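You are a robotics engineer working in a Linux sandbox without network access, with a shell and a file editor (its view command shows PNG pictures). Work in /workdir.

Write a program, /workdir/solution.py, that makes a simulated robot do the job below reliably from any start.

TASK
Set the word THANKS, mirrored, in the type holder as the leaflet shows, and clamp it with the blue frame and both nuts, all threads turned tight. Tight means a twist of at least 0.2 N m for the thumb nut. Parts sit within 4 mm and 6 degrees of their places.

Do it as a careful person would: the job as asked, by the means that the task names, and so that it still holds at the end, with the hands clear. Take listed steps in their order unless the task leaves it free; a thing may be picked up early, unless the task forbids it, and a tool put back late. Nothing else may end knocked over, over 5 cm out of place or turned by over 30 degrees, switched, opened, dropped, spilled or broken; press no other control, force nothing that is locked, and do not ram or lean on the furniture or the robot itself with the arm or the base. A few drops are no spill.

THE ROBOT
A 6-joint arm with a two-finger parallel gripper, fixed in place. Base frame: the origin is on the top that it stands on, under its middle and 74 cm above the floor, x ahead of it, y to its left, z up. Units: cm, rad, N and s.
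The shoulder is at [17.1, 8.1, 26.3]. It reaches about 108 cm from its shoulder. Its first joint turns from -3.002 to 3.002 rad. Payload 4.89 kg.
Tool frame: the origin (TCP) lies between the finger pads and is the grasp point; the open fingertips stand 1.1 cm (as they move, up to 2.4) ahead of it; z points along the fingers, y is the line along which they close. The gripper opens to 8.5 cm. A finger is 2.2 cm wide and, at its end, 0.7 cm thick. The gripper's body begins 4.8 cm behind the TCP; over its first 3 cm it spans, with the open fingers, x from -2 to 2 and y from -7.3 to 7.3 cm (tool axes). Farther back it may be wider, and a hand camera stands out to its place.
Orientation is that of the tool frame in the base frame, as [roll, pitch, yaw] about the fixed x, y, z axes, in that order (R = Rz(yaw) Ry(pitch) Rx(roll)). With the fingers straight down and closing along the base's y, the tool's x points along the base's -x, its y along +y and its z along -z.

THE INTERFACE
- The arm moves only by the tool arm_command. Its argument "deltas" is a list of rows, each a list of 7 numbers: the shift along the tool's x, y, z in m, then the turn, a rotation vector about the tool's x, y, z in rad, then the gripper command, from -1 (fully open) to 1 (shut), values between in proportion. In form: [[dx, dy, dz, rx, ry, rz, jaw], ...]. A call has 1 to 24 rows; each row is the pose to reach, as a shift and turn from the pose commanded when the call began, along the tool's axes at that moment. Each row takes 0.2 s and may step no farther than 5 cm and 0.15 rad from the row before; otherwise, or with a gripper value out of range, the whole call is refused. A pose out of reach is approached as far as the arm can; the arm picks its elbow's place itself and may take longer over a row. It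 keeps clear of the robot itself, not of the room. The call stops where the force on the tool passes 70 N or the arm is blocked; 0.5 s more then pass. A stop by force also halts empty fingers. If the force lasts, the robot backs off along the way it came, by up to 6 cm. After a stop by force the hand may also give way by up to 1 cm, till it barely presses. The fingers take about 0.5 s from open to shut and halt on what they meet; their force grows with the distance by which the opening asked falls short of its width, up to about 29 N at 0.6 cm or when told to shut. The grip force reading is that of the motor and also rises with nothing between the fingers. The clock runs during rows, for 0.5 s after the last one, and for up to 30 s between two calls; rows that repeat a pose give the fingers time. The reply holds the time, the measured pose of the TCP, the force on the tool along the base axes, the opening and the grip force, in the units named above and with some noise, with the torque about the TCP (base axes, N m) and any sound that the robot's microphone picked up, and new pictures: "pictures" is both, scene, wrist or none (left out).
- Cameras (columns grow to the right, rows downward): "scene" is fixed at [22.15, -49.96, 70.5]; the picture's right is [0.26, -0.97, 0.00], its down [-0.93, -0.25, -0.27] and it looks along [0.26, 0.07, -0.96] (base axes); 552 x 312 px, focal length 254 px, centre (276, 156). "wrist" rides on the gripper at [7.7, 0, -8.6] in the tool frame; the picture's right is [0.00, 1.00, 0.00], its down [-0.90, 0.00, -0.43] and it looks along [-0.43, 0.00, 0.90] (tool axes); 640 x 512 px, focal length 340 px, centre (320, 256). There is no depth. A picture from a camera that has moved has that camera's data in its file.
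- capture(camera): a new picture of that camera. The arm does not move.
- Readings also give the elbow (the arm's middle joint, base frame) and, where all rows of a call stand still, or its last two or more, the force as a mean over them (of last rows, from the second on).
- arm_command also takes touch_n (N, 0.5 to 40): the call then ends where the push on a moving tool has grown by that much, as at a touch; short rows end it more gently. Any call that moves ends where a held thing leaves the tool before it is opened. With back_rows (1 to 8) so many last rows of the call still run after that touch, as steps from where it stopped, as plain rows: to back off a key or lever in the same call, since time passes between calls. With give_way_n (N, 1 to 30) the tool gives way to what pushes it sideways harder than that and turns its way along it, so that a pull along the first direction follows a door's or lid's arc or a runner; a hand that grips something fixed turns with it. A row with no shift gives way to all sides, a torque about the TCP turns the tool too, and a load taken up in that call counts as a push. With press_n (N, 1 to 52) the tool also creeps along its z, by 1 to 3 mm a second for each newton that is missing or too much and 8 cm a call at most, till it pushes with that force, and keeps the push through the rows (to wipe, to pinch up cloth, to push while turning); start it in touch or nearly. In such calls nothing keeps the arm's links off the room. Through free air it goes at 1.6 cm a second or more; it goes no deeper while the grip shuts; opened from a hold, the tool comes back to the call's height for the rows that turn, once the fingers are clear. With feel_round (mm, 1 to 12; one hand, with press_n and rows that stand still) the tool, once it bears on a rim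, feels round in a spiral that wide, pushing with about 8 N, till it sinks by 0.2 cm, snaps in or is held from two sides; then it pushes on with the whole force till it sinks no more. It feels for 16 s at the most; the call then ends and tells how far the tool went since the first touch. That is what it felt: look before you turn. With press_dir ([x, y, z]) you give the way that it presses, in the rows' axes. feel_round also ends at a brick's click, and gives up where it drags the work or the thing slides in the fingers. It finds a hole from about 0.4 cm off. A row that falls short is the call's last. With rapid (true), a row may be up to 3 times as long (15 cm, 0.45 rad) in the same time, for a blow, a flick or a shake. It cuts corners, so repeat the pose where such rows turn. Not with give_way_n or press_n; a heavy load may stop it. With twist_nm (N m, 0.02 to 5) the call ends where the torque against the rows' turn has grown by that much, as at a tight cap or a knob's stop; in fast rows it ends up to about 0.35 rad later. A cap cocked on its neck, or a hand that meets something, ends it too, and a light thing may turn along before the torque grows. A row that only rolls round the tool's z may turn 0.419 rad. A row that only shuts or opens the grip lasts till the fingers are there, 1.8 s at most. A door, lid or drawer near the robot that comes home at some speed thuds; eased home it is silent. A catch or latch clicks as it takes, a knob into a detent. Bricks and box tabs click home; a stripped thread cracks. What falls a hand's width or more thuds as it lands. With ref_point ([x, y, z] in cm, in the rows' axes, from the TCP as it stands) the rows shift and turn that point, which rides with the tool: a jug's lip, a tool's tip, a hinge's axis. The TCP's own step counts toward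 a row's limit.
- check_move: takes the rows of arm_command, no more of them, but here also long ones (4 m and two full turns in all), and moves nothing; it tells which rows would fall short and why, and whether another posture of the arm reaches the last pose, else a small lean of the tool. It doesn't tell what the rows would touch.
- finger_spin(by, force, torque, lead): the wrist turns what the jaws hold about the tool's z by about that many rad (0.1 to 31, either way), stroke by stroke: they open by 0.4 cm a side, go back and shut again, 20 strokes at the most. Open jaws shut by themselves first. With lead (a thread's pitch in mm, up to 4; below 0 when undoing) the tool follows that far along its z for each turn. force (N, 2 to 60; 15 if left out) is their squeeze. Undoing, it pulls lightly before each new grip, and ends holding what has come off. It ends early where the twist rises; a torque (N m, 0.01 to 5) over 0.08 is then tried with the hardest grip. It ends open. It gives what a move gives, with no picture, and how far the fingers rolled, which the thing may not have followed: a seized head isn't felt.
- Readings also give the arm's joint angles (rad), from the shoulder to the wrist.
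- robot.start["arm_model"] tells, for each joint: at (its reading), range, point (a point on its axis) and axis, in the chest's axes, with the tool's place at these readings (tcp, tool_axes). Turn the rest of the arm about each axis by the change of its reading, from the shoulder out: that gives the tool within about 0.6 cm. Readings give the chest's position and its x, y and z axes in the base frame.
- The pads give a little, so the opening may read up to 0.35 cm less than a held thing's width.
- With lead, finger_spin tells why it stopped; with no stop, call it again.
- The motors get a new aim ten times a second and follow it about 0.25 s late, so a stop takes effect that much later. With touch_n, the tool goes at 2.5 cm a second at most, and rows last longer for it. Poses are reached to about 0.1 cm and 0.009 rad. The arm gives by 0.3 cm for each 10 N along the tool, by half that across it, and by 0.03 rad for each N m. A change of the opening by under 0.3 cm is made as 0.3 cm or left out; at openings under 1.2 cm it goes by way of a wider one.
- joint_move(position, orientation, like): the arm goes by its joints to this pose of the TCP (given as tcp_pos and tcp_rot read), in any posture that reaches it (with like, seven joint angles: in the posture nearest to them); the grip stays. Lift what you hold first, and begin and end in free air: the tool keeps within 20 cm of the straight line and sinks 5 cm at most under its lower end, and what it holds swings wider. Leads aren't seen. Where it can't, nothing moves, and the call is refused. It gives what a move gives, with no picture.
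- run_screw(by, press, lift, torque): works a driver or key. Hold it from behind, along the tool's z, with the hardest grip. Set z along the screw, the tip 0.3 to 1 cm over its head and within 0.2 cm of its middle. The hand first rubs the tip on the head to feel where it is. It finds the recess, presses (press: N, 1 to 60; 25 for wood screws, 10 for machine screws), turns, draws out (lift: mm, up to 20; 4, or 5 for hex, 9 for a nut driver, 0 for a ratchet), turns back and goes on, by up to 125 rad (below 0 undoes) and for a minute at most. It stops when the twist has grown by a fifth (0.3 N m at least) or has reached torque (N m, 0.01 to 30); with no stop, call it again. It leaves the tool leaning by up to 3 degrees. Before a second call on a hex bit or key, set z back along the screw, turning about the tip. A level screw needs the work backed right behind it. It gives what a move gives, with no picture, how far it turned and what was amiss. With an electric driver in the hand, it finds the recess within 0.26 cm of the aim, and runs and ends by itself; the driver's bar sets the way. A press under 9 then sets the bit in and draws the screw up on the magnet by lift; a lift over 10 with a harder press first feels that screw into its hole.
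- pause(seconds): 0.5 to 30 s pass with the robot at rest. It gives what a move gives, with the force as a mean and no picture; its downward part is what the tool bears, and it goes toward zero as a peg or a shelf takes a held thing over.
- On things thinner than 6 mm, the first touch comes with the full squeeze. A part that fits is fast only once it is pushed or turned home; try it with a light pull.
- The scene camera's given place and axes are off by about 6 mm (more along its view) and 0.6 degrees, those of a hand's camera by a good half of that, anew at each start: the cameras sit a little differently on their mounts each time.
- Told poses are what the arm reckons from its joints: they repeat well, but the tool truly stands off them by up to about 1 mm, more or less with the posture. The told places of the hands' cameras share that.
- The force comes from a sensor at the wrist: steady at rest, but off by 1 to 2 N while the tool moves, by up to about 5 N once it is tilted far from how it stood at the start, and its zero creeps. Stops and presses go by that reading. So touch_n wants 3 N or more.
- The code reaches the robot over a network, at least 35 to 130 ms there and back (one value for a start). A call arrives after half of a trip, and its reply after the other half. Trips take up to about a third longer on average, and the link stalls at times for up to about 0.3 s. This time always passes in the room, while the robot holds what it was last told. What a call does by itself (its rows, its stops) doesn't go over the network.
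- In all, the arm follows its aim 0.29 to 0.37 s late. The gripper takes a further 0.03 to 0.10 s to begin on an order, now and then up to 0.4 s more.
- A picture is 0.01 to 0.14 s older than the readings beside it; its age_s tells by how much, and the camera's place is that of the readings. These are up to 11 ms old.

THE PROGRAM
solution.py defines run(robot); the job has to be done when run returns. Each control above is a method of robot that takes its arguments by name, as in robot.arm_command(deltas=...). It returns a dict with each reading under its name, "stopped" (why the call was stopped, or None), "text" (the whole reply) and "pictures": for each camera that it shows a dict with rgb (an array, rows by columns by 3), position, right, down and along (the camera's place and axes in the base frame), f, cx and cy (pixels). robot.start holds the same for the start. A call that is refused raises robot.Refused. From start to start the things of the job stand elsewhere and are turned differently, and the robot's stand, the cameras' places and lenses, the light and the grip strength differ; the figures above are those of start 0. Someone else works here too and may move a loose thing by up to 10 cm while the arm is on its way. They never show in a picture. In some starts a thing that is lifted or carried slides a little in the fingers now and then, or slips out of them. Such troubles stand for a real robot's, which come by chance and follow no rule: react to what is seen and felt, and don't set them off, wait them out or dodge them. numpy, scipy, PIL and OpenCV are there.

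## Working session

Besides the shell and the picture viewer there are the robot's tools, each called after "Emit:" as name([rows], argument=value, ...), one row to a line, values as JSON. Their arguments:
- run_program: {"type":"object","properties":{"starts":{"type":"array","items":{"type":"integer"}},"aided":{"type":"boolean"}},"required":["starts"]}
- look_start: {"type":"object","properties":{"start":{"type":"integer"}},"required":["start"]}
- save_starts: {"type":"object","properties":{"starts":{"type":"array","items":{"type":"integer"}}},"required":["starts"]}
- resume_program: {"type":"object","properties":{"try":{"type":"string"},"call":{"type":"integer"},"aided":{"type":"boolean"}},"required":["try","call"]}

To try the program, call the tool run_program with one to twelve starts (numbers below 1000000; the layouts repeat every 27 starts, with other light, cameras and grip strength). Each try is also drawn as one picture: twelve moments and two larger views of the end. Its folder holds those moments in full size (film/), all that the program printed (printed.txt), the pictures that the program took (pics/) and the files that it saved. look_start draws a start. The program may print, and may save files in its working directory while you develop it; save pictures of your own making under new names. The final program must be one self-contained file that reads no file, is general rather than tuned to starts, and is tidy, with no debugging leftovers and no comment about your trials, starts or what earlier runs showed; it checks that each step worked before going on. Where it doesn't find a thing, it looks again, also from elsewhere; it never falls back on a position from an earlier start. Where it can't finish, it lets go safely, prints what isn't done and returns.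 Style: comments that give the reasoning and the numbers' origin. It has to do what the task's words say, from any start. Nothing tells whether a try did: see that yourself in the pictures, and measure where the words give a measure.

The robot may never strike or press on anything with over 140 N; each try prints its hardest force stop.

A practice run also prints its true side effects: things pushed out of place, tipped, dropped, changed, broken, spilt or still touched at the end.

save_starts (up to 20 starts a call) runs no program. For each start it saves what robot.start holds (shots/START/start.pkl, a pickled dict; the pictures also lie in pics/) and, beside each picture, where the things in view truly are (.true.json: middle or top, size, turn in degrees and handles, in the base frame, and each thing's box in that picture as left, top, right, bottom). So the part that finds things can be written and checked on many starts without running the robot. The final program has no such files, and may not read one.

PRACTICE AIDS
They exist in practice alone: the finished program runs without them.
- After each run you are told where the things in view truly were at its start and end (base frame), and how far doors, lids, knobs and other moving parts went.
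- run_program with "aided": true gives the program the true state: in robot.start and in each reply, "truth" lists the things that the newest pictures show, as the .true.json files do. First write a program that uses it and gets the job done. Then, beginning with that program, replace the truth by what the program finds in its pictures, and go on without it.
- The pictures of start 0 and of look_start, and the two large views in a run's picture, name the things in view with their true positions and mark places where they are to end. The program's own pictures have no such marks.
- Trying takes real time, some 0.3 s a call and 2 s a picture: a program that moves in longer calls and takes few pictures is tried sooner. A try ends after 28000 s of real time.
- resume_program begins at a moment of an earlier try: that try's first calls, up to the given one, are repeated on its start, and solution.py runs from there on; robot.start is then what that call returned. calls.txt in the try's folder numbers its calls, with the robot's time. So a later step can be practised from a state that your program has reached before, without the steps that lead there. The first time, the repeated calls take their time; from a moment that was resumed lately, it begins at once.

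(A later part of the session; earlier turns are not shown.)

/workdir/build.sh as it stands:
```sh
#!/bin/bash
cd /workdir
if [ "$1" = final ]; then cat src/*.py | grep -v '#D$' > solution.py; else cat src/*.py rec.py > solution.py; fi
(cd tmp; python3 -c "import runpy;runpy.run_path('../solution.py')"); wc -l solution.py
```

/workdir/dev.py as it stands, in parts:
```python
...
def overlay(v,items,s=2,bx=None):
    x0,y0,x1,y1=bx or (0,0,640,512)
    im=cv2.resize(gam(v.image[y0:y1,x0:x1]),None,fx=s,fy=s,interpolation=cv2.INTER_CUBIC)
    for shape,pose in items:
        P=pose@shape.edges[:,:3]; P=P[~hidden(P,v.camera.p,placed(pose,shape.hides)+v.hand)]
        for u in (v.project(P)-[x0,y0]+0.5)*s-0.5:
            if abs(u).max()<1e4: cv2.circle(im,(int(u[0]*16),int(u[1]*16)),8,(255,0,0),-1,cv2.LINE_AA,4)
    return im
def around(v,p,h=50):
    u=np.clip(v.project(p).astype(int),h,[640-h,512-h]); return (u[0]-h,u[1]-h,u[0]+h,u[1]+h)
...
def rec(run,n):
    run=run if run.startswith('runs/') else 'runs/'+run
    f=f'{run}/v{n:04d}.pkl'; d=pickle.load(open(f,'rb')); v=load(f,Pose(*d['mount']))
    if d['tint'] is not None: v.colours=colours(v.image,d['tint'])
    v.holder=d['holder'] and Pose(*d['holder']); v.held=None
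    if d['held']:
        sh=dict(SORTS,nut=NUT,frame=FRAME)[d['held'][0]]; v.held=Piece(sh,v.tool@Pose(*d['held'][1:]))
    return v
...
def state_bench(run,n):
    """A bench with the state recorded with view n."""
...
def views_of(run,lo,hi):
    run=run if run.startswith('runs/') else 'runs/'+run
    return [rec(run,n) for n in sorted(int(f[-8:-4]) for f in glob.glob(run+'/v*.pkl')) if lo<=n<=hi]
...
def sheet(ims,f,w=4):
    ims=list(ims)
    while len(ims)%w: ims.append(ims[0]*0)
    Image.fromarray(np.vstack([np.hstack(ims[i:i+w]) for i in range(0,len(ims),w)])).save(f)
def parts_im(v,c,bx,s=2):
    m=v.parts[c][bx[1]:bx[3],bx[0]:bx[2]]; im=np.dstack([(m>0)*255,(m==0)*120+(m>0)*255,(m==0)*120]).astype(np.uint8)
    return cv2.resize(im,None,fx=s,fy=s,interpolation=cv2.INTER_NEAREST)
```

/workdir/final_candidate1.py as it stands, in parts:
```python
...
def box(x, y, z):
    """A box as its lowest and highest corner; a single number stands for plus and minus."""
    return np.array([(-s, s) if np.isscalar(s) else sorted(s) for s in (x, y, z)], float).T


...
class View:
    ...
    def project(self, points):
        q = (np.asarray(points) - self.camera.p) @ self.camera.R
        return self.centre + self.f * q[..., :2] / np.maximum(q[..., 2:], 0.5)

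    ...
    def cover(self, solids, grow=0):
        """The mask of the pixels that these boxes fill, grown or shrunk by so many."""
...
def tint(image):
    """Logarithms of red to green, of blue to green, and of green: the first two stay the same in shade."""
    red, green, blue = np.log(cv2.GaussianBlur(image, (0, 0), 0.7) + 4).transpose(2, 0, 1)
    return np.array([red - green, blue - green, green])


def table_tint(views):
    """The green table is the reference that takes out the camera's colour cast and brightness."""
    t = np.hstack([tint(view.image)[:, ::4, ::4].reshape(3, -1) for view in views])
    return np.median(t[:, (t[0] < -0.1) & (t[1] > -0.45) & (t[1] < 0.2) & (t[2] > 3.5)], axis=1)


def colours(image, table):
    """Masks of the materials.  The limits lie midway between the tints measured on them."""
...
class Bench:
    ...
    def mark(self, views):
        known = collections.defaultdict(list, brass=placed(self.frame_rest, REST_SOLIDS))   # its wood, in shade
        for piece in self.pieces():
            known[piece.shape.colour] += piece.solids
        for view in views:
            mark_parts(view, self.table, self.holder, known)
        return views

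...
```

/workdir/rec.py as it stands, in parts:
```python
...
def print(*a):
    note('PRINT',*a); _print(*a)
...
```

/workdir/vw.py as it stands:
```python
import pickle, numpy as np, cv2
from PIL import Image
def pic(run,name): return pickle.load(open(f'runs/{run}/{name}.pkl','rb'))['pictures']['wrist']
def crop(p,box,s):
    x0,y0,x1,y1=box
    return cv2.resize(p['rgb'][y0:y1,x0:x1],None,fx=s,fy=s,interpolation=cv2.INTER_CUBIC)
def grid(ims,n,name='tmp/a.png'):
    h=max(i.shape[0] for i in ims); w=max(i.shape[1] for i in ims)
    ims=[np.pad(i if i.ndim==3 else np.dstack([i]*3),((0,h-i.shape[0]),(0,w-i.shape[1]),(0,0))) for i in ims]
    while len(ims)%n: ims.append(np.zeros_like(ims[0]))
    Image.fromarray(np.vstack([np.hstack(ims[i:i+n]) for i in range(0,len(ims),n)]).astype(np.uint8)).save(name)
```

Emit:
run_program(starts=[170,171,172,173,174,175,176,177,178,180,181,182])

```text
start 170: the program ran to its end; ended at 1409 s after 663 calls; force stops 0; side effects: none; picture: runs/035_start170/film.png
truly, at the start (base frame, cm): type holder middle [31.0, -62.8, 1.6], turned 2.0 degrees; brass letter s middle [30.5, -74.4, 1.3], turned -65.0 degrees; brass letter k middle [30.3, -82.5, 2.1], turned 64.0 degrees; brass letter n middle [28.0, -93.4, 2.1], turned -155.0 degrees; brass letter a middle [50.7, -48.7, 1.3], turned 61.0 degrees; brass letter h middle [52.8, -77.8, 1.3], turned 47.0 degrees; brass letter t middle [38.1, -50.4, 1.3], turned 176.0 degrees; steel spacer middle [24.9, -81.4, 1.9], turned -173.0 degrees; clamp frame middle [35.3, -35.5, 1.5], turned 171.0 degrees; thumb nut middle [36.4, -22.2, 0.7], turned -13.0 degrees; thumb nut middle [18.5, -24.6, 0.7], turned 74.0 degrees; nesting box lid middle [31.5,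 -6.0, 0.7], turned 92.0 degrees; nesting box lid middle [39.0, 8.5, 0.7], turned 94.0 degrees; nesting box middle [31.0, 10.5, 1.2], turned 95.0 degrees; frame rest middle [35.3, -35.5, 0.6], turned 171.0 degrees; nesting box middle [23.5, 9.5, 1.6], turned 86.0 degrees
truly, at the end (base frame, cm): type holder middle [31.0, -62.5, 1.6], turned 2.0 degrees; brass letter s middle [25.5, -68.0, 2.0], turned -178.0 degrees; brass letter k middle [27.3, -67.9, 2.0], turned 2.0 degrees; brass letter n middle [29.3, -67.8, 2.0], turned 2.0 degrees; brass letter a middle [31.4, -67.7, 2.0], turned 2.0 degrees; brass letter h middle [33.5, -67.6, 2.0], turned -178.0 degrees; brass letter t middle [35.4, -67.6, 2.0], turned 2.0 degrees; steel spacer middle [36.9, -67.5, 1.8], turned -178.0 degrees; clamp frame middle [31.3, -67.8, 1.7], turned 2.0 degrees; thumb nut middle [20.8, -68.1, 2.6], turned -9.0 degrees; thumb nut middle [41.6, -67.4, 2.6], turned -55.0 degrees; brass letter l middle [25.6, -86.8, 2.1], turned 86.0 degrees; type board middle [32.0, -87.2, 0.6], turned 86.0 degrees; brass letter e middle [38.3, -87.7, 2.1], turned 86.0 degrees; leaflet middle [-0.4, -67.8, 13.3], turned 91.0 degrees
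Trying again: the S slipped out of the fingers.
Trying again: the nut slipped out of the fingers.
Trying again: the nut could not be gripped.
THANKS is set and clamped, and both nuts are tight.

start 171: the program ran to its end; ended at 1676 s after 732 calls; force stops 0; side effects: none; picture: runs/035_start171/film.png
truly, at the start (base frame, cm): type holder middle [22.9, -53.2, 1.6], turned 101.0 degrees; brass letter s middle [28.2, -91.5, 1.6], turned -18.0 degrees; brass letter k middle [37.3, -62.0, 1.3], turned -142.0 degrees; brass letter n middle [41.6, -93.5, 1.3], turned -78.0 degrees; brass letter a middle [46.6, -80.9, 1.3], turned 164.0 degrees; brass letter h middle [37.1, -91.7, 1.3], turned -172.0 degrees; brass letter t middle [45.9, -59.4, 1.3], turned -85.0 degrees; steel spacer middle [15.1, -76.3, 1.1], turned -68.0 degrees; clamp frame middle [31.5, -30.5, 1.5], turned -156.0 degrees; thumb nut middle [40.5, -50.3, 0.7], turned -39.0 degrees; thumb nut middle [47.1, -53.1, 0.7], turned -176.0 degrees; leaflet middle [-2.8, -46.8, 13.3], turned 99.0 degrees; brass letter l middle [24.1, -80.5, 2.1], turned 90.0 degrees
truly, at the end (base frame, cm): type holder middle [23.0, -53.1, 1.6], turned 102.0 degrees; brass letter s middle [29.3, -57.6, 2.0], turned -78.0 degrees; brass letter k middle [28.9, -55.9, 2.0], turned 102.0 degrees; brass letter n middle [28.5, -53.9, 2.0], turned -78.0 degrees; brass letter a middle [28.1, -51.8, 2.0], turned 102.0 degrees; brass letter h middle [27.7, -49.8, 2.0], turned -78.0 degrees; brass letter t middle [27.3, -47.9, 2.0], turned 102.0 degrees; steel spacer middle [26.9, -46.4, 1.8], turned -78.0 degrees; clamp frame middle [28.2, -52.0, 1.7], turned -78.0 degrees; thumb nut middle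 [30.2, -62.2, 2.6], turned -9.0 degrees; thumb nut middle [26.0, -41.8, 2.6], turned -60.0 degrees; frame rest middle [31.5, -30.5, 0.6], turned -156.0 degrees; leaflet middle [-2.8, -46.8, 13.3], turned 99.0 degrees; brass letter l middle [24.1, -80.5, 2.1], turned 90.0 degrees; type board middle [30.5, -80.5, 0.6], turned 90.0 degrees; brass letter e middle [36.9, -80.5, 2.1], turned 90.0 degrees
Trying again: the K slipped out of the fingers.
Trying again: the spacer slipped out of the fingers.
Trying again: the frame slipped out of the fingers.
Trying again: the nut slipped out of the fingers.
THANKS is set and clamped, and both nuts are tight.

start 172: the program ran to its end; ended at 1659 s after 768 calls; force stops 0; side effects: none; picture: runs/035_start172/film.png
truly, at the start (base frame, cm): type holder middle [26.0, -52.1, 1.6], turned 89.0 degrees; brass letter s middle [26.1, -68.5, 1.3], turned 130.0 degrees; brass letter k middle [50.1, -49.4, 1.3], turned 63.0 degrees; brass letter n middle [20.6, -88.5, 1.3], turned 90.0 degrees; brass letter a middle [52.7, -89.7, 1.3], turned 104.0 degrees; brass letter h middle [48.0, -57.9, 1.3], turned -171.0 degrees; brass letter t middle [42.0, -67.6, 1.3], turned 60.0 degrees; steel spacer middle [34.4, -69.0, 0.6], turned -134.0 degrees; clamp frame middle [33.7, -29.2, 1.5], turned -155.0 degrees; thumb nut middle [40.5, -41.2, 0.7], turned 25.0 degrees; thumb nut middle [41.0, -18.7, 0.7], turned -135.0 degrees; frame rest middle [33.7, -29.2, 0.6], turned -155.0 degrees
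truly, at the end (base frame, cm): type holder middle [26.0, -52.1, 1.6], turned 90.0 degrees; brass letter s middle [31.2, -57.8, 2.0], turned 90.0 degrees; brass letter k middle [31.2, -56.0, 2.0], turned 90.0 degrees; brass letter n middle [31.2, -54.0, 2.0], turned -90.0 degrees; brass letter a middle [31.2, -51.9, 2.0], turned 90.0 degrees; brass letter h middle [31.2, -49.8, 2.0], turned -90.0 degrees; brass letter t middle [31.3, -47.9, 2.0], turned 90.0 degrees; steel spacer middle [31.3, -46.3, 1.8], turned -90.0 degrees; clamp frame middle [31.3, -52.0, 1.7], turned -90.0 degrees; thumb nut middle [31.2, -62.5, 2.6], turned 0.0 degrees; thumb nut middle [31.3, -41.7, 2.6], turned -39.0 degrees; frame rest middle [33.7, -29.2, 0.6], turned -155.0 degrees; leaflet middle [2.7, -50.2, 13.3], turned 100.0 degrees; brass letter l middle [29.1, -80.5, 2.1], turned 90.0 degrees; brass letter e middle [41.9, -80.5, 2.1], turned 90.0 degrees; type board middle [35.5, -80.5, 0.6], turned 90.0 degrees
Trying again: the K slipped out of the fingers.
Trying again: the N slipped out of the fingers.
Trying again: the A slipped out of the fingers.
Trying again: the H is no longer where it was seen.
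Trying again: the frame slipped out of the fingers.
Trying again: the nut slipped out of the fingers.
THANKS is set and clamped, and both nuts are tight.

start 173: the program ran to its end; ended at 2542 s after 1078 calls; force stops 0; side effects: none; picture: runs/035_start173/film.png
truly, at the start (base frame, cm): type holder middle [20.1, -56.0, 1.6], turned 93.0 degrees; brass letter s middle [32.1, -91.0, 1.7], turned 176.0 degrees; brass letter k middle [15.7, -82.8, 1.3], turned -155.0 degrees; brass letter n middle [47.4, -80.8, 1.3], turned -87.0 degrees; brass letter a middle [33.9, -43.3, 1.3], turned 57.0 degrees; brass letter h middle [9.9, -89.4, 1.3], turned 168.0 degrees; brass letter t middle [35.5, -60.0, 1.3], turned -43.0 degrees; steel spacer middle [32.0, -74.8, 1.9], turned -117.0 degrees; clamp frame middle [23.5, -34.3, 1.5], turned 177.0 degrees; thumb nut middle [41.5, -34.1, 0.7], turned -92.0 degrees; thumb nut middle [31.1, -20.6, 0.7], turned 17.0 degrees; frame rest middle [23.5, -34.3, 0.6], turned 177.0 degrees; nesting box lid middle [26.5, -1.0, 0.7], turned 92.0 degrees
truly, at the end (base frame, cm): type holder middle [20.1, -55.9, 1.6], turned 94.0 degrees; brass letter s middle [25.8, -61.2, 2.0], turned 94.0 degrees; brass letter k middle [25.7, -59.5, 2.0], turned 94.0 degrees; brass letter n middle [25.5, -57.4, 2.0], turned 94.0 degrees; brass letter a middle [25.4, -55.3, 2.0], turned 94.0 degrees; brass letter h middle [25.3, -53.3, 2.0], turned 94.0 degrees; brass letter t middle [25.1, -51.3, 2.0], turned 94.0 degrees; steel spacer middle [25.0, -49.8, 1.8], turned -86.0 degrees; clamp frame middle [25.4, -55.5, 1.7], turned -87.0 degrees; thumb nut middle [26.0, -66.0, 2.6], turned 107.0 degrees; thumb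 nut middle [24.7, -45.2, 2.6], turned -48.0 degrees; frame rest middle [23.5, -34.3, 0.6], turned 177.0 degrees; leaflet middle [-1.0, -56.4, 13.3], turned 88.0 degrees; brass letter l middle [24.1, -80.5, 2.1], turned 90.0 degrees; type board middle [30.5, -80.5, 0.6], turned 90.0 degrees; brass letter e middle [36.9, -80.5, 2.1], turned 90.0 degrees
Trying again: the S slipped out of the fingers.
Trying again: the K slipped out of the fingers.
Trying again: the N slipped out of the fingers.
Trying again: the A slipped out of the fingers.
Trying again: the T slipped out of the fingers.
Trying again: the spacer slipped out of the fingers.
Trying again: the nut slipped out of the fingers.
THANKS is set and clamped, and both nuts are tight.

start 174: the program ran to its end; ended at 1396 s after 655 calls; force stops 0; side effects: none; picture: runs/035_start174/film.png
truly, at the start (base frame, cm): type holder middle [27.6, -52.9, 1.6], turned 88.0 degrees; brass letter s middle [24.5, -92.5, 1.3], turned 103.0 degrees; brass letter k middle [40.9, -64.8, 1.3], turned 27.0 degrees; brass letter n middle [14.0, -76.3, 1.3], turned 2.0 degrees; brass letter a middle [47.6, -88.1, 1.3], turned 124.0 degrees; brass letter h middle [44.4, -80.8, 1.3], turned -106.0 degrees; brass letter t middle [40.2, -51.1, 1.3], turned 171.0 degrees; steel spacer middle [17.0, -69.3, 1.1], turned 39.0 degrees; clamp frame middle [17.9, -32.3, 1.5], turned -180.0 degrees; thumb nut middle [30.8, -22.0, 0.7], turned 150.0 degrees; thumb nut middle [47.1, -27.4, 0.7], turned 109.0 degrees; nesting box lid middle [26.5, -1.0, 0.7], turned 92.0 degrees; frame rest middle [17.9, -32.3, 0.6], turned -180.0 degrees; nesting box lid middle [34.0, 13.5, 0.7], turned 94.0 degrees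; nesting box middle [26.0, 15.5, 1.2], turned 95.0 degrees
truly, at the end (base frame, cm): type holder middle [27.7, -52.8, 1.6], turned 88.0 degrees; brass letter s middle [32.8, -58.7, 2.0], turned 88.0 degrees; brass letter k middle [32.8, -56.9, 2.0], turned 88.0 degrees; brass letter n middle [32.9, -54.9, 2.0], turned -92.0 degrees; brass letter a middle [32.9, -52.8, 2.0], turned 88.0 degrees; brass letter h middle [33.0, -50.7, 2.0], turned -92.0 degrees; brass letter t middle [33.0, -48.8, 2.0], turned 88.0 degrees; steel spacer middle [33.1, -47.2, 1.8], turned -92.0 degrees; clamp frame middle [33.0, -52.9, 1.7], turned -92.0 degrees; thumb nut middle [32.6, -63.4, 2.6], turned -127.0 degrees; thumb nut middle [33.2, -42.6, 2.6], turned -70.0 degrees; frame rest middle [17.9, -32.3, 0.6], turned -180.0 degrees; brass letter e middle [36.9, -80.5, 2.1], turned 90.0 degrees; type board middle [30.5, -80.5, 0.6], turned 90.0 degrees; brass letter l middle [24.1, -80.5, 2.1], turned 90.0 degrees; leaflet middle [-0.6, -61.3, 13.3], turned 88.0 degrees
Trying again: the H is no longer where it was seen.
Trying again: the nut slipped out of the fingers.
THANKS is set and clamped, and both nuts are tight.

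start 175: the program ran to its end; ended at 1077 s after 534 calls; force stops 0; side effects: none; picture: runs/035_start175/film.png
truly, at the start (base frame, cm): type holder middle [31.7, -34.9, 1.6], turned 180.0 degrees; brass letter s middle [36.5, -49.9, 1.3], turned -88.0 degrees; brass letter k middle [49.7, -52.7, 1.3], turned 168.0 degrees; brass letter n middle [18.5, -71.2, 1.3], turned -83.0 degrees; brass letter a middle [26.9, -53.4, 1.0], turned -75.0 degrees; brass letter h middle [35.3, -64.4, 2.1], turned -131.0 degrees; brass letter t middle [51.6, -37.8, 1.3], turned -30.0 degrees; steel spacer middle [33.5, -46.4, 1.1], turned -90.0 degrees; clamp frame middle [38.8, -20.3, 1.5], turned 178.0 degrees; thumb nut middle [40.9, 0.5, 0.7], turned 25.0 degrees; frame rest middle [38.8, -20.3, 0.6], turned 178.0 degrees
truly, at the end (base frame, cm): type holder middle [31.7, -34.9, 1.6], turned 180.0 degrees; brass letter s middle [37.4, -29.8, 2.1], turned 180.0 degrees; brass letter k middle [35.6, -29.8, 2.1], turned 180.0 degrees; brass letter n middle [33.6, -29.7, 2.1], turned 180.0 degrees; brass letter a middle [40.1, -30.7, 2.5], turned -36.0 degrees; brass letter h middle [35.3, -64.4, 2.1], turned -131.0 degrees; brass letter t middle [51.6, -37.8, 1.3], turned -30.0 degrees; steel spacer middle [33.5, -46.4, 1.0], turned -90.0 degrees; clamp frame middle [38.8, -20.3, 1.5], turned 178.0 degrees; thumb nut middle [29.2, -6.5, 0.7], turned -67.0 degrees; thumb nut middle [40.9, 0.5, 0.7], turned 25.0 degrees; frame rest middle [38.8, -20.3, 0.6], turned 178.0 degrees; leaflet middle [3.4, -49.9, 13.3], turned 88.0 degrees; brass letter l middle [27.1, -65.2, 2.1], turned 90.0 degrees; brass letter e middle [39.9, -65.1, 2.1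], turned 90.0 degrees; type board middle [33.5, -65.1, 0.6], turned 90.0 degrees
Trying again: the S slipped out of the fingers.
Trying again: the K slipped out of the fingers.
Trying again: the N slipped out of the fingers.
Trying again: the letter could not be gripped.
Trying again: the A slipped out of the fingers.
Stopped: the A was not found.  Not done: setting the A, setting the H, setting the T, setting the spacer, laying the frame on, screwing on the nut by the S, screwing on the nut by the spacer, tightening the nuts.

start 176: the program ran to its end; ended at 1346 s after 603 calls; force stops 0; side effects: none; picture: runs/035_start176/film.png
truly, at the start (base frame, cm): type holder middle [29.6, -48.4, 1.6], turned -5.0 degrees; brass letter s middle [22.8, -68.2, 1.3], turned -70.0 degrees; brass letter k middle [40.7, -91.1, 1.7], turned 158.0 degrees; brass letter n middle [37.9, -75.7, 2.1], turned 74.0 degrees; brass letter a middle [51.1, -65.4, 1.3], turned 24.0 degrees; brass letter h middle [47.4, -83.3, 1.3], turned -177.0 degrees; brass letter t middle [51.9, -71.0, 1.3], turned -11.0 degrees; steel spacer middle [36.6, -65.1, 1.1], turned 167.0 degrees; clamp frame middle [35.1, -31.8, 1.5], turned -178.0 degrees; thumb nut middle [48.8, -53.1, 0.7], turned 113.0 degrees; thumb nut middle [48.9, -23.1, 0.7], turned 132.0 degrees; leaflet middle [-0.7, -61.4, 13.3], turned 90.0 degrees
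truly, at the end (base frame, cm): type holder middle [29.6, -48.1, 1.6], turned -5.0 degrees; brass letter s middle [23.5, -52.9, 2.0], turned 175.0 degrees; brass letter k middle [25.3, -53.0, 2.0], turned -5.0 degrees; brass letter n middle [27.3, -53.2, 2.0], turned 175.0 degrees; brass letter a middle [29.4, -53.4, 2.0], turned -5.0 degrees; brass letter h middle [31.5, -53.5, 2.0], turned -5.0 degrees; brass letter t middle [33.4, -53.7, 2.0], turned -5.0 degrees; steel spacer middle [34.9, -53.8, 1.8], turned -5.0 degrees; clamp frame middle [29.2, -53.4, 1.7], turned 175.0 degrees; thumb nut middle [39.5, -54.1, 2.6], turned 160.0 degrees; thumb nut middle [18.8, -52.5, 2.6], turned 7.0 degrees; frame rest middle [35.1, -31.8, 0.6], turned -178.0 degrees; leaflet middle [-0.7, -61.4, 13.3], turned 90.0 degrees; brass letter l middle [29.1, -80.5, 2.1], turned 90.0 degrees; type board middle [35.5, -80.5, 0.6], turned 90.0 degrees; brass letter e middle [41.9, -80.5, 2.1], turned 90.0 degrees
Trying again: the N slipped out of the fingers.
Trying again: the frame slipped out of the fingers.
Trying again: the nut slipped out of the fingers.
THANKS is set and clamped, and both nuts are tight.

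start 177: the program ran to its end; ended at 1757 s after 779 calls; force stops 0; side effects: none; picture: runs/035_start177/film.png
truly, at the start (base frame, cm): type holder middle [28.6, -53.4, 1.6], turned 92.0 degrees; brass letter s middle [16.7, -50.6, 1.3], turned -19.0 degrees; brass letter k middle [28.9, -80.9, 2.1], turned 1.0 degrees; brass letter n middle [42.2, -87.7, 1.3], turned 104.0 degrees; brass letter a middle [25.4, -74.8, 2.1], turned 170.0 degrees; brass letter h middle [10.7, -78.9, 1.3], turned 161.0 degrees; brass letter t middle [20.5, -83.4, 2.1], turned -89.0 degrees; steel spacer middle [3.2, -80.8, 1.1], turned 169.0 degrees; clamp frame middle [29.1, -34.2, 1.5], turned -173.0 degrees; thumb nut middle [40.7, -20.8, 0.7], turned 71.0 degrees; thumb nut middle [41.1, -59.4, 0.7], turned -118.0 degrees; frame rest middle [29.1, -34.2, 0.6], turned -173.0 degrees; brass letter e middle [32.7, -77.4, 2.1], turned 91.0 degrees; type board middle [26.3, -77.5, 0.6], turned 91.0 degrees; brass letter l middle [19.9, -77.5, 2.1], turned 91.0 degrees; leaflet middle [-6.1, -52.7, 13.3], turned 104.0 degrees
truly, at the end (base frame, cm): type holder middle [28.5, -53.3, 1.6], turned 92.0 degrees; brass letter s middle [34.0, -58.8, 2.0], turned -88.0 degrees; brass letter k middle [33.9, -57.1, 2.0], turned 92.0 degrees; brass letter n middle [33.8, -55.0, 2.0], turned 92.0 degrees; brass letter a middle [33.8, -52.9, 2.0], turned 92.0 degrees; brass letter h middle [33.7, -50.9, 2.0], turned 92.0 degrees; brass letter t middle [33.6, -48.9, 2.0], turned 92.0 degrees; steel spacer middle [33.6, -47.4, 1.8], turned 92.0 degrees; clamp frame middle [33.8, -53.1, 1.7], turned -88.0 degrees; thumb nut middle [33.4, -42.8, 2.6],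 turned -136.0 degrees; thumb nut middle [34.1, -63.6, 2.6], turned 53.0 degrees; frame rest middle [29.1, -34.2, 0.6], turned -173.0 degrees; brass letter e middle [32.7, -77.4, 2.1], turned 91.0 degrees; type board middle [26.3, -77.5, 0.6], turned 91.0 degrees; brass letter l middle [19.9, -77.5, 2.1], turned 91.0 degrees; leaflet middle [-6.1, -52.7, 13.3], turned 104.0 degrees
Trying again: the S slipped out of the fingers.
Trying again: the letter could not be gripped.
Trying again: the K slipped out of the fingers.
Trying again: the H slipped out of the fingers.
THANKS is set and clamped, and both nuts are tight.

start 178: the program ran to its end; ended at 1639 s after 740 calls; force stops 0; side effects: none; picture: runs/035_start178/film.png
truly, at the start (base frame, cm): type holder middle [25.8, -49.6, 1.6], turned -5.0 degrees; brass letter s middle [40.7, -66.2, 1.3], turned -165.0 degrees; brass letter k middle [42.7, -44.8, 1.3], turned -100.0 degrees; brass letter n middle [44.7, -75.1, 1.3], turned -108.0 degrees; brass letter a middle [35.8, -65.5, 1.3], turned 8.0 degrees; brass letter h middle [44.0, -80.8, 1.3], turned -30.0 degrees; brass letter t middle [12.3, -84.4, 1.3], turned -27.0 degrees; steel spacer middle [39.2, -73.3, 1.9], turned 174.0 degrees; clamp frame middle [38.2, -31.3, 1.5], turned 172.0 degrees; thumb nut middle [25.5, -14.9, 0.7], turned -48.0 degrees; thumb nut middle [45.3, -19.4, 0.7], turned -94.0 degrees; frame rest middle [38.2, -31.3, 0.6], turned 172.0 degrees; nesting box lid middle [26.5, -1.0, 0.7], turned 92.0 degrees
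truly, at the end (base frame, cm): type holder middle [25.8, -49.2, 1.6], turned -5.0 degrees; brass letter s middle [19.6, -54.0, 2.0], turned -5.0 degrees; brass letter k middle [21.4, -54.1, 2.0], turned -5.0 degrees; brass letter n middle [23.4, -54.3, 2.0], turned 175.0 degrees; brass letter a middle [25.5, -54.5, 2.0], turned -5.0 degrees; brass letter h middle [27.5, -54.7, 2.0], turned -5.0 degrees; brass letter t middle [29.5, -54.9, 2.0], turned -5.0 degrees; steel spacer middle [31.0, -55.0, 1.8], turned -6.0 degrees; clamp frame middle [25.3, -54.6, 1.7], turned 175.0 degrees; thumb nut middle [14.9, -53.5, 2.6], turned 93.0 degrees; thumb nut middle [35.7, -55.4, 2.6], turned 89.0 degrees; leaflet middle [-4.2, -54.3, 13.3], turned 85.0 degrees; brass letter l middle [24.1, -80.5, 2.1], turned 90.0 degrees; type board middle [30.5, -80.5, 0.6], turned 90.0 degrees; brass letter e middle [36.9, -80.5, 2.1], turned 90.0 degrees
Trying again: the K slipped out of the fingers.
Trying again: the A slipped out of the fingers.
Trying again: the frame slipped out of the fingers.
Trying again: the nut slipped out of the fingers.
Trying again: the nut slipped out of the fingers.
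THANKS is set and clamped, and both nuts are tight.

start 180: the program ran to its end; ended at 1845 s after 838 calls; force stops 0; side effects: none; picture: runs/035_start180/film.png
truly, at the start (base frame, cm): type holder middle [21.9, -52.8, 1.6], turned 100.0 degrees; brass letter s middle [40.5, -62.1, 1.3], turned 117.0 degrees; brass letter k middle [36.9, -71.4, 2.1], turned 178.0 degrees; brass letter n middle [22.5, -69.4, 1.7], turned 6.0 degrees; brass letter a middle [15.1, -87.2, 1.3], turned -96.0 degrees; brass letter h middle [45.7, -78.7, 1.3], turned 121.0 degrees; brass letter t middle [35.8, -48.1, 1.3], turned 56.0 degrees; steel spacer middle [40.3, -57.7, 1.1], turned -121.0 degrees; clamp frame middle [37.9, -32.3, 1.5], turned 171.0 degrees; thumb nut middle [20.9, -19.2, 0.7], turned 50.0 degrees; thumb nut middle [30.7, -22.3, 0.7], turned -119.0 degrees; leaflet middle [-2.8, -50.6, 13.3], turned 93.0 degrees
truly, at the end (base frame, cm): type holder middle [22.0, -52.7, 1.6], turned 100.0 degrees; brass letter s middle [28.1, -57.5, 2.0], turned 99.0 degrees; brass letter k middle [27.8, -55.7, 2.0], turned 99.0 degrees; brass letter n middle [27.5, -53.7, 2.0], turned 99.0 degrees; brass letter a middle [27.2, -51.6, 2.0], turned 100.0 degrees; brass letter h middle [26.8, -49.6, 2.0], turned 100.0 degrees; brass letter t middle [26.5, -47.7, 2.0], turned 100.0 degrees; steel spacer middle [26.2, -46.2, 1.8], turned -80.0 degrees; clamp frame middle [27.2, -51.8, 1.7], turned 99.0 degrees; thumb nut middle [25.4, -41.6, 2.6], turned -46.0 degrees; thumb nut middle [28.9, -62.1, 2.6], turned 146.0 degrees; frame rest middle [37.9, -32.3, 0.6], turned 171.0 degrees; leaflet middle [-2.8, -50.6, 13.3], turned 93.0 degrees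; brass letter e middle [36.1, -80.1, 2.1], turned 90.0 degrees; type board middle [29.7, -80.0, 0.6], turned 90.0 degrees; brass letter l middle [23.3, -80.0, 2.1], turned 90.0 degrees
Trying again: the S slipped out of the fingers.
Trying again: the S slipped out of the fingers.
Trying again: the letter slipped out of the fingers.
Trying again: the K slipped out of the fingers.
Trying again: the N slipped out of the fingers.
Trying again: the N slipped out of the fingers.
Trying again: the A slipped out of the fingers.
THANKS is set and clamped, and both nuts are tight.

start 181: the program ran to its end; ended at 1565 s after 709 calls; force stops 0; side effects: none; picture: runs/035_start181/film.png
truly, at the start (base frame, cm): type holder middle [23.9, -57.0, 1.6], turned 180.0 degrees; brass letter s middle [20.2, -88.4, 2.1], turned 88.0 degrees; brass letter k middle [34.0, -87.9, 2.1], turned -106.0 degrees; brass letter n middle [27.4, -88.4, 2.1], turned 138.0 degrees; brass letter a middle [43.7, -54.1, 1.3], turned -73.0 degrees; brass letter h middle [44.0, -74.7, 1.3], turned -75.0 degrees; brass letter t middle [42.1, -68.5, 1.3], turned -135.0 degrees; steel spacer middle [46.4, -60.7, 1.1], turned 168.0 degrees; clamp frame middle [34.4, -35.3, 1.5], turned -163.0 degrees; thumb nut middle [47.1, -48.0, 0.7], turned 15.0 degrees; thumb nut middle [24.6, -20.5, 0.7], turned 25.0 degrees; frame rest middle [34.4, -35.3, 0.6], turned -163.0 degrees; brass letter e middle [31.5, -79.4, 2.1], turned 108.0 degrees
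truly, at the end (base frame, cm): type holder middle [23.9, -56.6, 1.6], turned 179.0 degrees; brass letter s middle [29.7, -51.4, 2.0], turned 179.0 degrees; brass letter k middle [27.9, -51.4, 2.0], turned 179.0 degrees; brass letter n middle [25.9, -51.4, 2.0], turned 179.0 degrees; brass letter a middle [23.8, -51.3, 2.0], turned 179.0 degrees; brass letter h middle [21.7, -51.3, 2.0], turned -1.0 degrees; brass letter t middle [19.8, -51.3, 2.0], turned 179.0 degrees; steel spacer middle [18.2, -51.3, 1.8], turned 180.0 degrees; clamp frame middle [24.0, -51.3, 1.7], turned -1.0 degrees; thumb nut middle [34.4, -51.5, 2.6], turned -70.0 degrees; thumb nut middle [13.6, -51.3, 2.6], turned -129.0 degrees; frame rest middle [34.4, -35.3, 0.6], turned -163.0 degrees; brass letter e middle [31.5, -79.4, 2.1], turned 108.0 degrees; leaflet middle [-2.9, -68.3, 13.3], turned 98.0 degrees; type board middle [25.4, -81.4, 0.6], turned 108.0 degrees; brass letter l middle [19.4, -83.4, 2.1], turned 108.0 degrees
Trying again: the K slipped out of the fingers.
Trying again: the N slipped out of the fingers.
Trying again: the A slipped out of the fingers.
Trying again: the frame slipped out of the fingers.
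Trying again: the nut slipped out of the fingers.
THANKS is set and clamped, and both nuts are tight.

start 182: the program ran to its end; ended at 2293 s after 1030 calls; force stops 0; side effects: none; picture: runs/035_start182/film.png
truly, at the start (base frame, cm): type holder middle [26.9, -63.5, 1.6], turned 103.0 degrees; brass letter s middle [36.8, -86.4, 2.1], turned -162.0 degrees; brass letter k middle [30.4, -87.4, 2.1], turned 20.0 degrees; brass letter n middle [44.6, -74.1, 1.3], turned 24.0 degrees; brass letter a middle [49.7, -80.1, 1.3], turned -93.0 degrees; brass letter h middle [49.6, -92.4, 1.3], turned 79.0 degrees; brass letter t middle [50.2, -61.1, 1.3], turned 46.0 degrees; steel spacer middle [41.4, -83.6, 1.9], turned -128.0 degrees; clamp frame middle [40.6, -40.3, 1.5], turned 159.0 degrees; thumb nut middle [42.1, -28.5, 0.7], turned 15.0 degrees; thumb nut middle [47.9, -67.0, 0.7], turned 141.0 degrees; frame rest middle [40.6, -40.3, 0.6], turned 159.0 degrees; nesting box lid middle [31.5, -11.0, 0.7], turned 92.0 degrees
truly, at the end (base frame, cm): type holder middle [26.9, -63.4, 1.6], turned 103.0 degrees; brass letter s middle [33.3, -67.7, 2.0], turned 103.0 degrees; brass letter k middle [32.9, -66.0, 2.0], turned 103.0 degrees; brass letter n middle [32.4, -64.0, 2.0], turned -77.0 degrees; brass letter a middle [31.9, -62.0, 2.0], turned 103.0 degrees; brass letter h middle [31.5, -60.0, 2.0], turned 103.0 degrees; brass letter t middle [31.0, -58.1, 2.0], turned 103.0 degrees; steel spacer middle [30.7, -56.6, 1.8], turned 103.0 degrees; clamp frame middle [32.0, -62.1, 1.7], turned 103.0 degrees; thumb nut middle [29.6, -52.1, 2.6], turned -165.0 degrees; thumb nut middle [34.4, -72.4, 2.6], turned 154.0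 degrees; frame rest middle [40.6, -40.3, 0.6], turned 159.0 degrees; brass letter e middle [41.0, -91.0, 2.1], turned 94.0 degrees; type board middle [34.7, -91.4, 0.6], turned 94.0 degrees; brass letter l middle [28.3, -91.8, 2.1], turned 94.0 degrees; leaflet middle [0.0, -57.7, 13.3], turned 88.0 degrees
Trying again: the S slipped out of the fingers.
Trying again: the K slipped out of the fingers.
Trying again: the N slipped out of the fingers.
Trying again: the A slipped out of the fingers.
Trying again: the spacer slipped out of the fingers.
Trying again: the frame slipped out of the fingers.
Trying again: the nut slipped out of the fingers.
THANKS is set and clamped, and both nuts are tight.
```

```bash
cd /workdir && ./build.sh final && cmp solution.py final_candidate1.py && grep -c "X DROP" runs/035*/notes.txt | tr '\n' ' '; echo; awk '/STEP setting the A/,0' runs/035_start175/notes.txt | cut -c1-200 | head -70
```

```text
2015 solution.py
runs/035_start170/notes.txt:2 runs/035_start171/notes.txt:4 runs/035_start172/notes.txt:5 runs/035_start173/notes.txt:7 runs/035_start174/notes.txt:1 runs/035_start175/notes.txt:4 runs/035_start176/notes.txt:3 runs/035_start177/notes.txt:3 runs/035_start178/notes.txt:5 runs/035_start180/notes.txt:3 runs/035_start181/notes.txt:5 runs/035_start182/notes.txt:7 
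378 STEP setting the A 716.0
378 plan letter@(50.4,-60.8,0.75 y135 t90) m1.00 slant 45 2.2 3.9000000000000004 (50.4,-29.6,0.00 y135 t0)
381 hover letter 0.43 0.43 [-0.00 -0.01 -0.52 -1.95 -0.00 -0.00]
388 gripped False 3.0 2.2
390 PRINT Trying again: the letter could not be gripped.
406 examined brass 0.71 letter@(50.0,-60.5,1.21 y-50 t118) m0.31
421 find leaflet 0.98 0.87 (13.1,-50.3,0.00 y87 t0)
421 find board 0.95 0.83 (33.5,-65.1,-0.00 y0 t0)
421 find holder 0.9 0.81 (31.7,-29.7,0.00 y180 t0)
430 examined brass 0.74 letter@(50.2,-60.7,1.02 y-34 t92) m0.72
430 plan letter@(50.2,-60.7,1.02 y-34 t92) m0.72 slant 40 2.2 3.9000000000000004 (50.4,-29.6,0.00 y135 t0)
433 hover letter 0.67 0.67 [0.00 0.00 -0.06 -1.41 -0.01 -0.05]
440 gripped False 2.2 2.2
446 put down [0.04 -0.08 0.03 -0.08 -0.32 -0.30]
453 examined brass 2.0 A@(50.4,-29.6,-0.00 y135 t0) m0.84
453 plan A@(50.4,-29.6,-0.00 y135 t0) m0.84 slant 0 2.2 3.9000000000000004 None
456 hover A 0.93 0.83 [0.02 0.00 -0.00 -0.00 0.00 -0.35]
463 gripped False 2.2 2.2
465 X DROP A [-7.25 -0.04 4.54]
470 PRINT Trying again: the A slipped out of the fingers.
486 examined brass 0.69 letter@(39.8,-30.6,1.40 y-84 t0) m0.58
500 find leaflet 0.98 0.8 (13.0,-50.3,0.00 y87 t0)
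500 find board 0.97 0.79 (33.5,-65.1,-0.00 y0 t0)
500 find holder 0.88 0.81 (31.7,-29.7,0.00 y180 t0)
509 examined brass 1.0 letter@(38.4,-31.2,2.31 y41 t86) m0.44
523 find leaflet 0.98 0.84 (13.1,-50.3,0.00 y87 t0)
523 find board 0.96 0.8 (33.5,-65.1,-0.00 y0 t0)
523 find holder 0.88 0.8 (31.8,-29.7,0.00 y180 t0)
532 examined brass 0.55 letter@(40.2,-31.0,1.97 y-118 t124) m0.16
532 CRASH Traceback (most recent call last):
  File "solution.py", line 2028, in run
    job.attempt(*steps[0][1:])
    ~~~~~~~~~~~^^^^^^^^^^^^^^^
  File "solution.py", line 1999, in attempt
    return step(*arguments)
  File "solution.py", line 1883, in set_sort
    self.fetch(sort, Pose([x, 0, POCKET_FLOOR]))
    ~~~~~~~~~~^^^^^^^^^^^^^^^^^^^^^^^^^^^^^^^^^^
  File "solution.py", line 1711, in fetch
    piece = self.locate(shape)
  File "solution.py", line 1619, in locate
    raise Trouble(f"the {shape.name} was not found")
<run_path>.Trouble: the A was not found

532 PRINT Stopped: the A was not found.  Not done: setting the A, setting the H, setting the T, setting the spacer, laying the frame on, screwing on the nut by the S, screwing on the nut by the spacer
```

View /workdir/runs/035_start175/film.png

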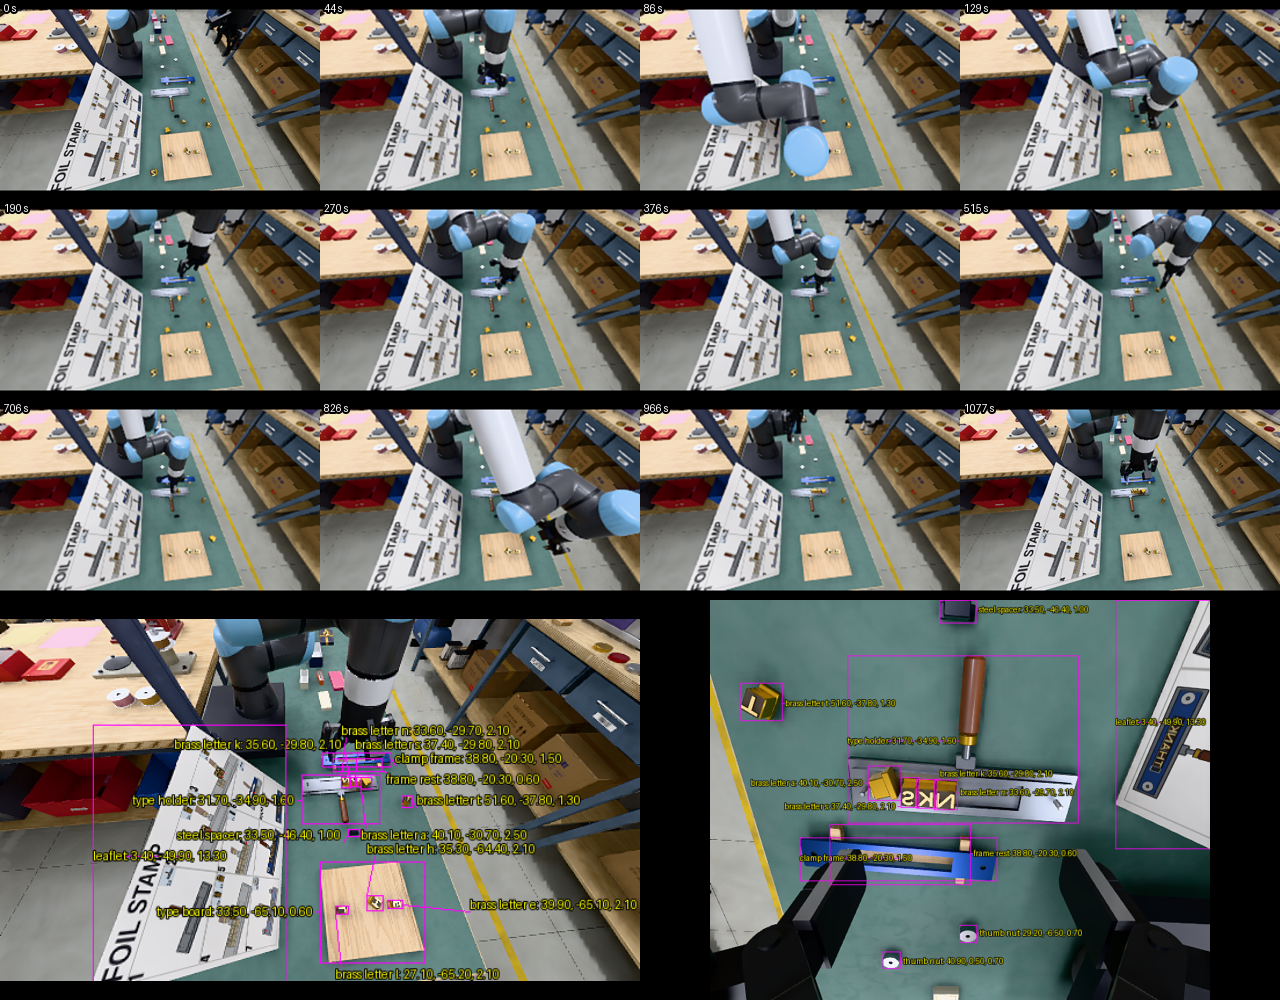

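```bash
cd /workdir && cat > tmp/k4.py <<'E'
import sys; sys.path.insert(0,'/workdir')
import os; os.chdir('/workdir')
from dev import *
run='035_start175'
ims=[]
for lo,hi in ((478,486),(501,509),(524,532)):
    V=views_of(run,lo,hi); b=state_bench(run,int(V[-1].name[-8:-4])); b.mark(V)
    p=np.array([40.1,-30.7,2.5])
    for v in V[-4:]:
        bx=around(v,p,70); ims+= [overlay(v,[],2,bx),parts_im(v,'brass',bx,2)]
    print([v.name[-8:-4] for v in V])
sheet(ims,'tmp/k4.png',6)
E
python3 tmp/k4.py
```

```text
['0478', '0480', '0482', '0484', '0486']
['0502', '0504', '0506', '0509']
['0525', '0527', '0530', '0532']
```

View /workdir/tmp/k4.png

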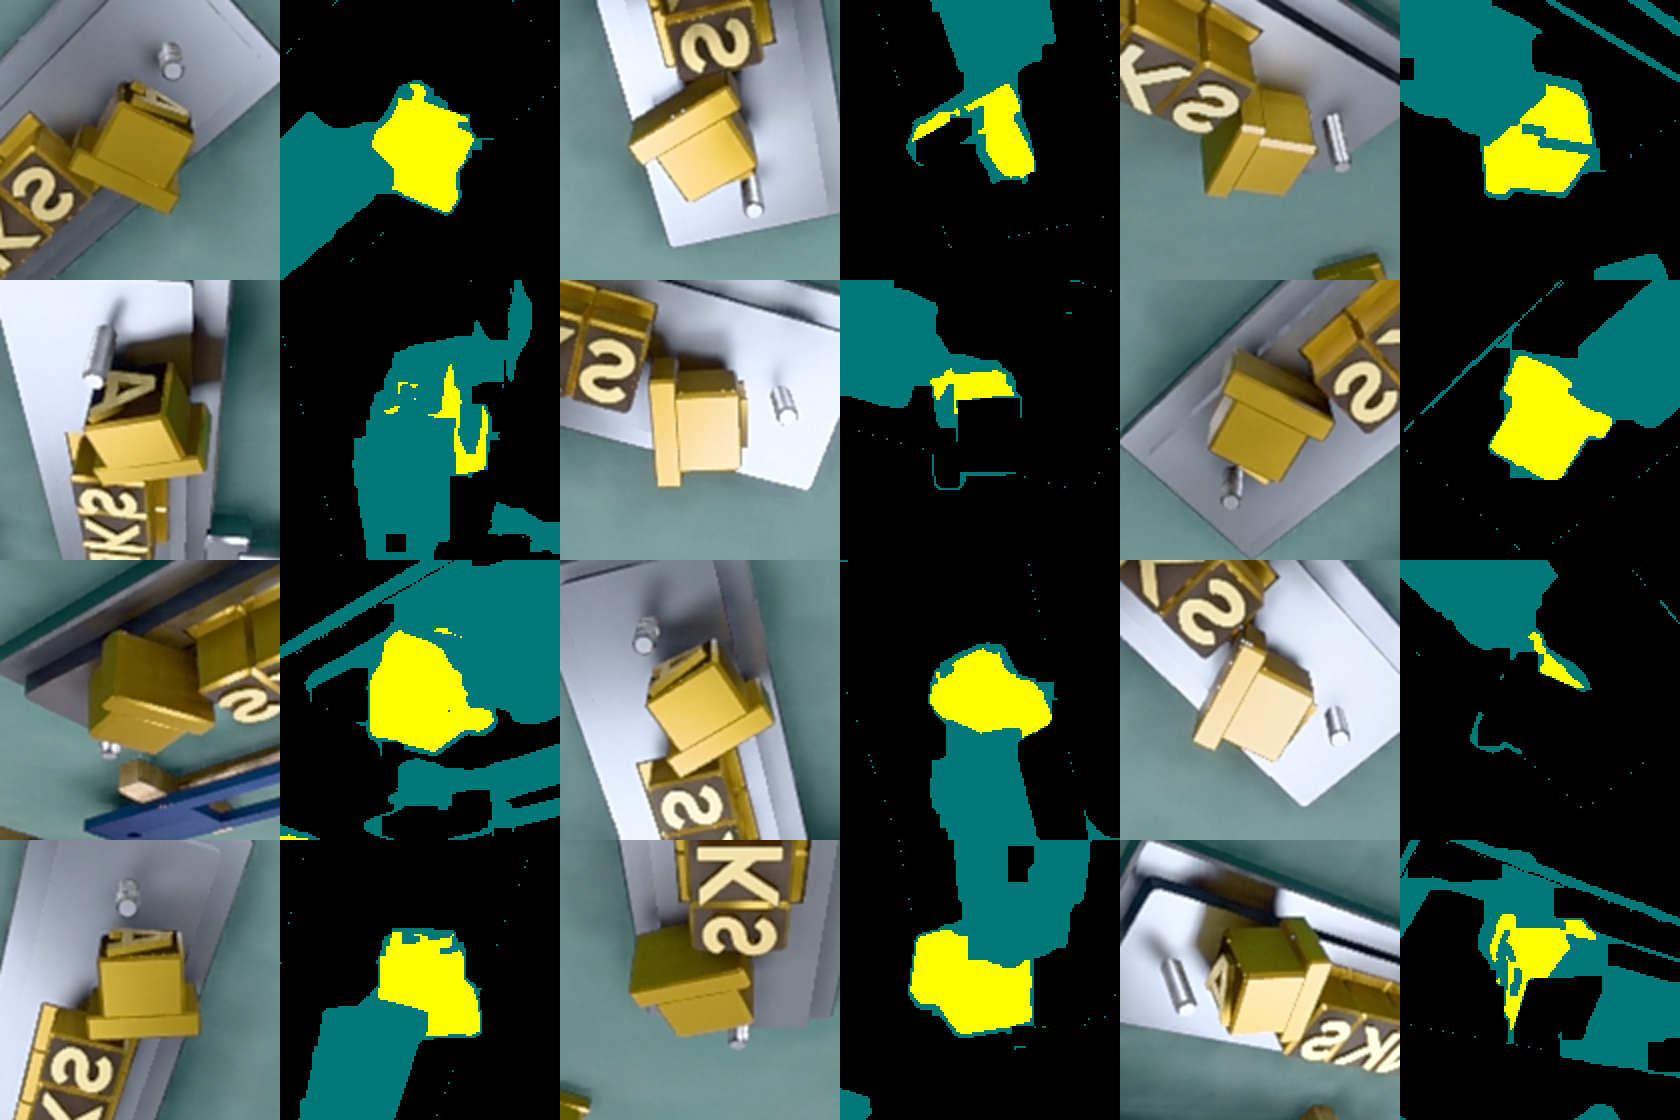

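```bash
cd /workdir && cat > tmp/k5.py <<'E'
import sys; sys.path.insert(0,'/workdir')
import os; os.chdir('/workdir')
from dev import *
run='035_start175'
p=np.array([40.1,-30.7,3.4])
for n in (480,482,484,486,502,504,506,509,525,527,530,532):
    v=rec(run,n); u=v.project(p).astype(int); t=tint(v.image)-v.d['tint'][:,None,None]
    print(n,v.image[u[1],u[0]],t[:,u[1],u[0]].round(2),[k for k,m in v.colours.items() if m[u[1],u[0]]])
b=state_bench(run,486)
for v in views_of(run,0,24):
    m=v.cover([(b.board,box(9,8,(0.8,0.8)))])&v.colours['wood']
    t=tint(v.image)-b.table_tint[:,None,None] 
    if m.sum()>500: print('board',np.percentile(t[:,m],[2,50,98],axis=1).T.round(2).tolist())
E
sed -i 's/for v in views_of(run,0,24):/for v in views_of(run,17,60):/' tmp/k5.py; python3 tmp/k5.py; grep -h "examined brass" runs/03[345]*/notes.txt | grep "letter@" | awk '{print $NF}' | sort | uniq -c | tr '\n' ' '
```

```text
480 [126.  97.   8.] [ 0.57 -2.06 -0.22] ['brass']
482 [248. 203. 100.] [ 0.52 -0.68  0.49] []
484 [169. 133.  31.] [ 0.56 -1.33  0.08] ['brass']
486 [231. 187.  72.] [ 0.53 -0.91  0.41] ['brass']
502 [250. 216. 147.] [ 0.46 -0.36  0.57] ['wood']
504 [143. 110.  14.] [ 0.57 -1.79 -0.08] ['brass']
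506 [148. 113.  27.] [ 0.58 -1.34 -0.06] ['brown', 'brass']
509 [233. 189.  69.] [ 0.52 -0.96  0.44] ['brass']
525 [247. 220. 173.] [ 0.44 -0.23  0.6 ] ['wood']
527 [169. 134.  29.] [ 0.55 -1.45  0.11] ['brass']
530 [161. 125.  24.] [ 0.57 -1.54  0.04] ['brass']
532 [255. 226. 157.] [ 0.44 -0.35  0.62] ['wood']
board [[0.46, 0.47, 0.5], [-0.25, -0.21, -0.18], [0.09, 0.47, 0.52]]
board [[0.46, 0.47, 0.51], [-0.3, -0.22, -0.19], [0.13, 0.49, 0.55]]
board [[0.45, 0.47, 0.51], [-0.29, -0.2, -0.15], [0.1, 0.41, 0.48]]
board [[0.45, 0.47, 0.51], [-0.29, -0.2, -0.16], [0.15, 0.47, 0.55]]
board [[0.46, 0.47, 0.51], [-0.31, -0.21, -0.18], [0.11, 0.47, 0.54]]
board [[0.45, 0.47, 0.5], [-0.24, -0.2, -0.16], [0.2, 0.41, 0.49]]
board [[0.44, 0.47, 0.51], [-0.27, -0.19, -0.14], [-0.04, 0.35, 0.46]]
board [[0.46, 0.48, 0.51], [-0.39, -0.22, -0.18], [0.0, 0.37, 0.56]]
board [[0.44, 0.47, 0.51], [-0.3, -0.2, -0.16], [-0.04, 0.4, 0.58]]
board [[0.43, 0.47, 0.51], [-0.28, -0.19, -0.12], [-0.08, 0.31, 0.51]]
board [[0.44, 0.47, 0.51], [-0.27, -0.19, -0.15], [0.01, 0.37, 0.49]]
board [[0.45, 0.47, 0.52], [-0.3, -0.2, -0.15], [-0.05, 0.32, 0.49]]
board [[0.45, 0.48, 0.52], [-0.38, -0.22, -0.17], [0.05, 0.49, 0.57]]
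board [[0.46, 0.48, 0.51], [-0.37, -0.22, -0.19], [-0.01, 0.4, 0.48]]
board [[0.46, 0.47, 0.51], [-0.29, -0.21, -0.18], [0.23, 0.46, 0.53]]
board [[0.45, 0.47, 0.51], [-0.39, -0.21, -0.18], [0.01, 0.46, 0.56]]
board [[0.44, 0.46, 0.49], [-0.21, -0.16, -0.13], [0.34, 0.43, 0.48]]
board [[0.44, 0.47, 0.51], [-0.42, -0.22, -0.18], [-0.03, 0.49, 0.58]]
      2 m-0.02       1 m-0.09       1 m-0.11       1 m-0.32       1 m-0.36       1 m-1.09       1 m0.02       2 m0.03       1 m0.05       2 m0.06       1 m0.07       1 m0.08       1 m0.09       1 m0.14       2 m0.16       1 m0.20       1 m0.22       1 m0.26       1 m0.31       1 m0.33       1 m0.35       1 m0.43       1 m0.44       2 m0.46       3 m0.48       1 m0.52       1 m0.58       2 m0.66       1 m0.68       2 m0.72       4 m0.74       1 m0.75       3 m0.76       3 m0.77       4 m0.78       4 m0.79       1 m0.80       2 m0.81       1 m0.83 
```

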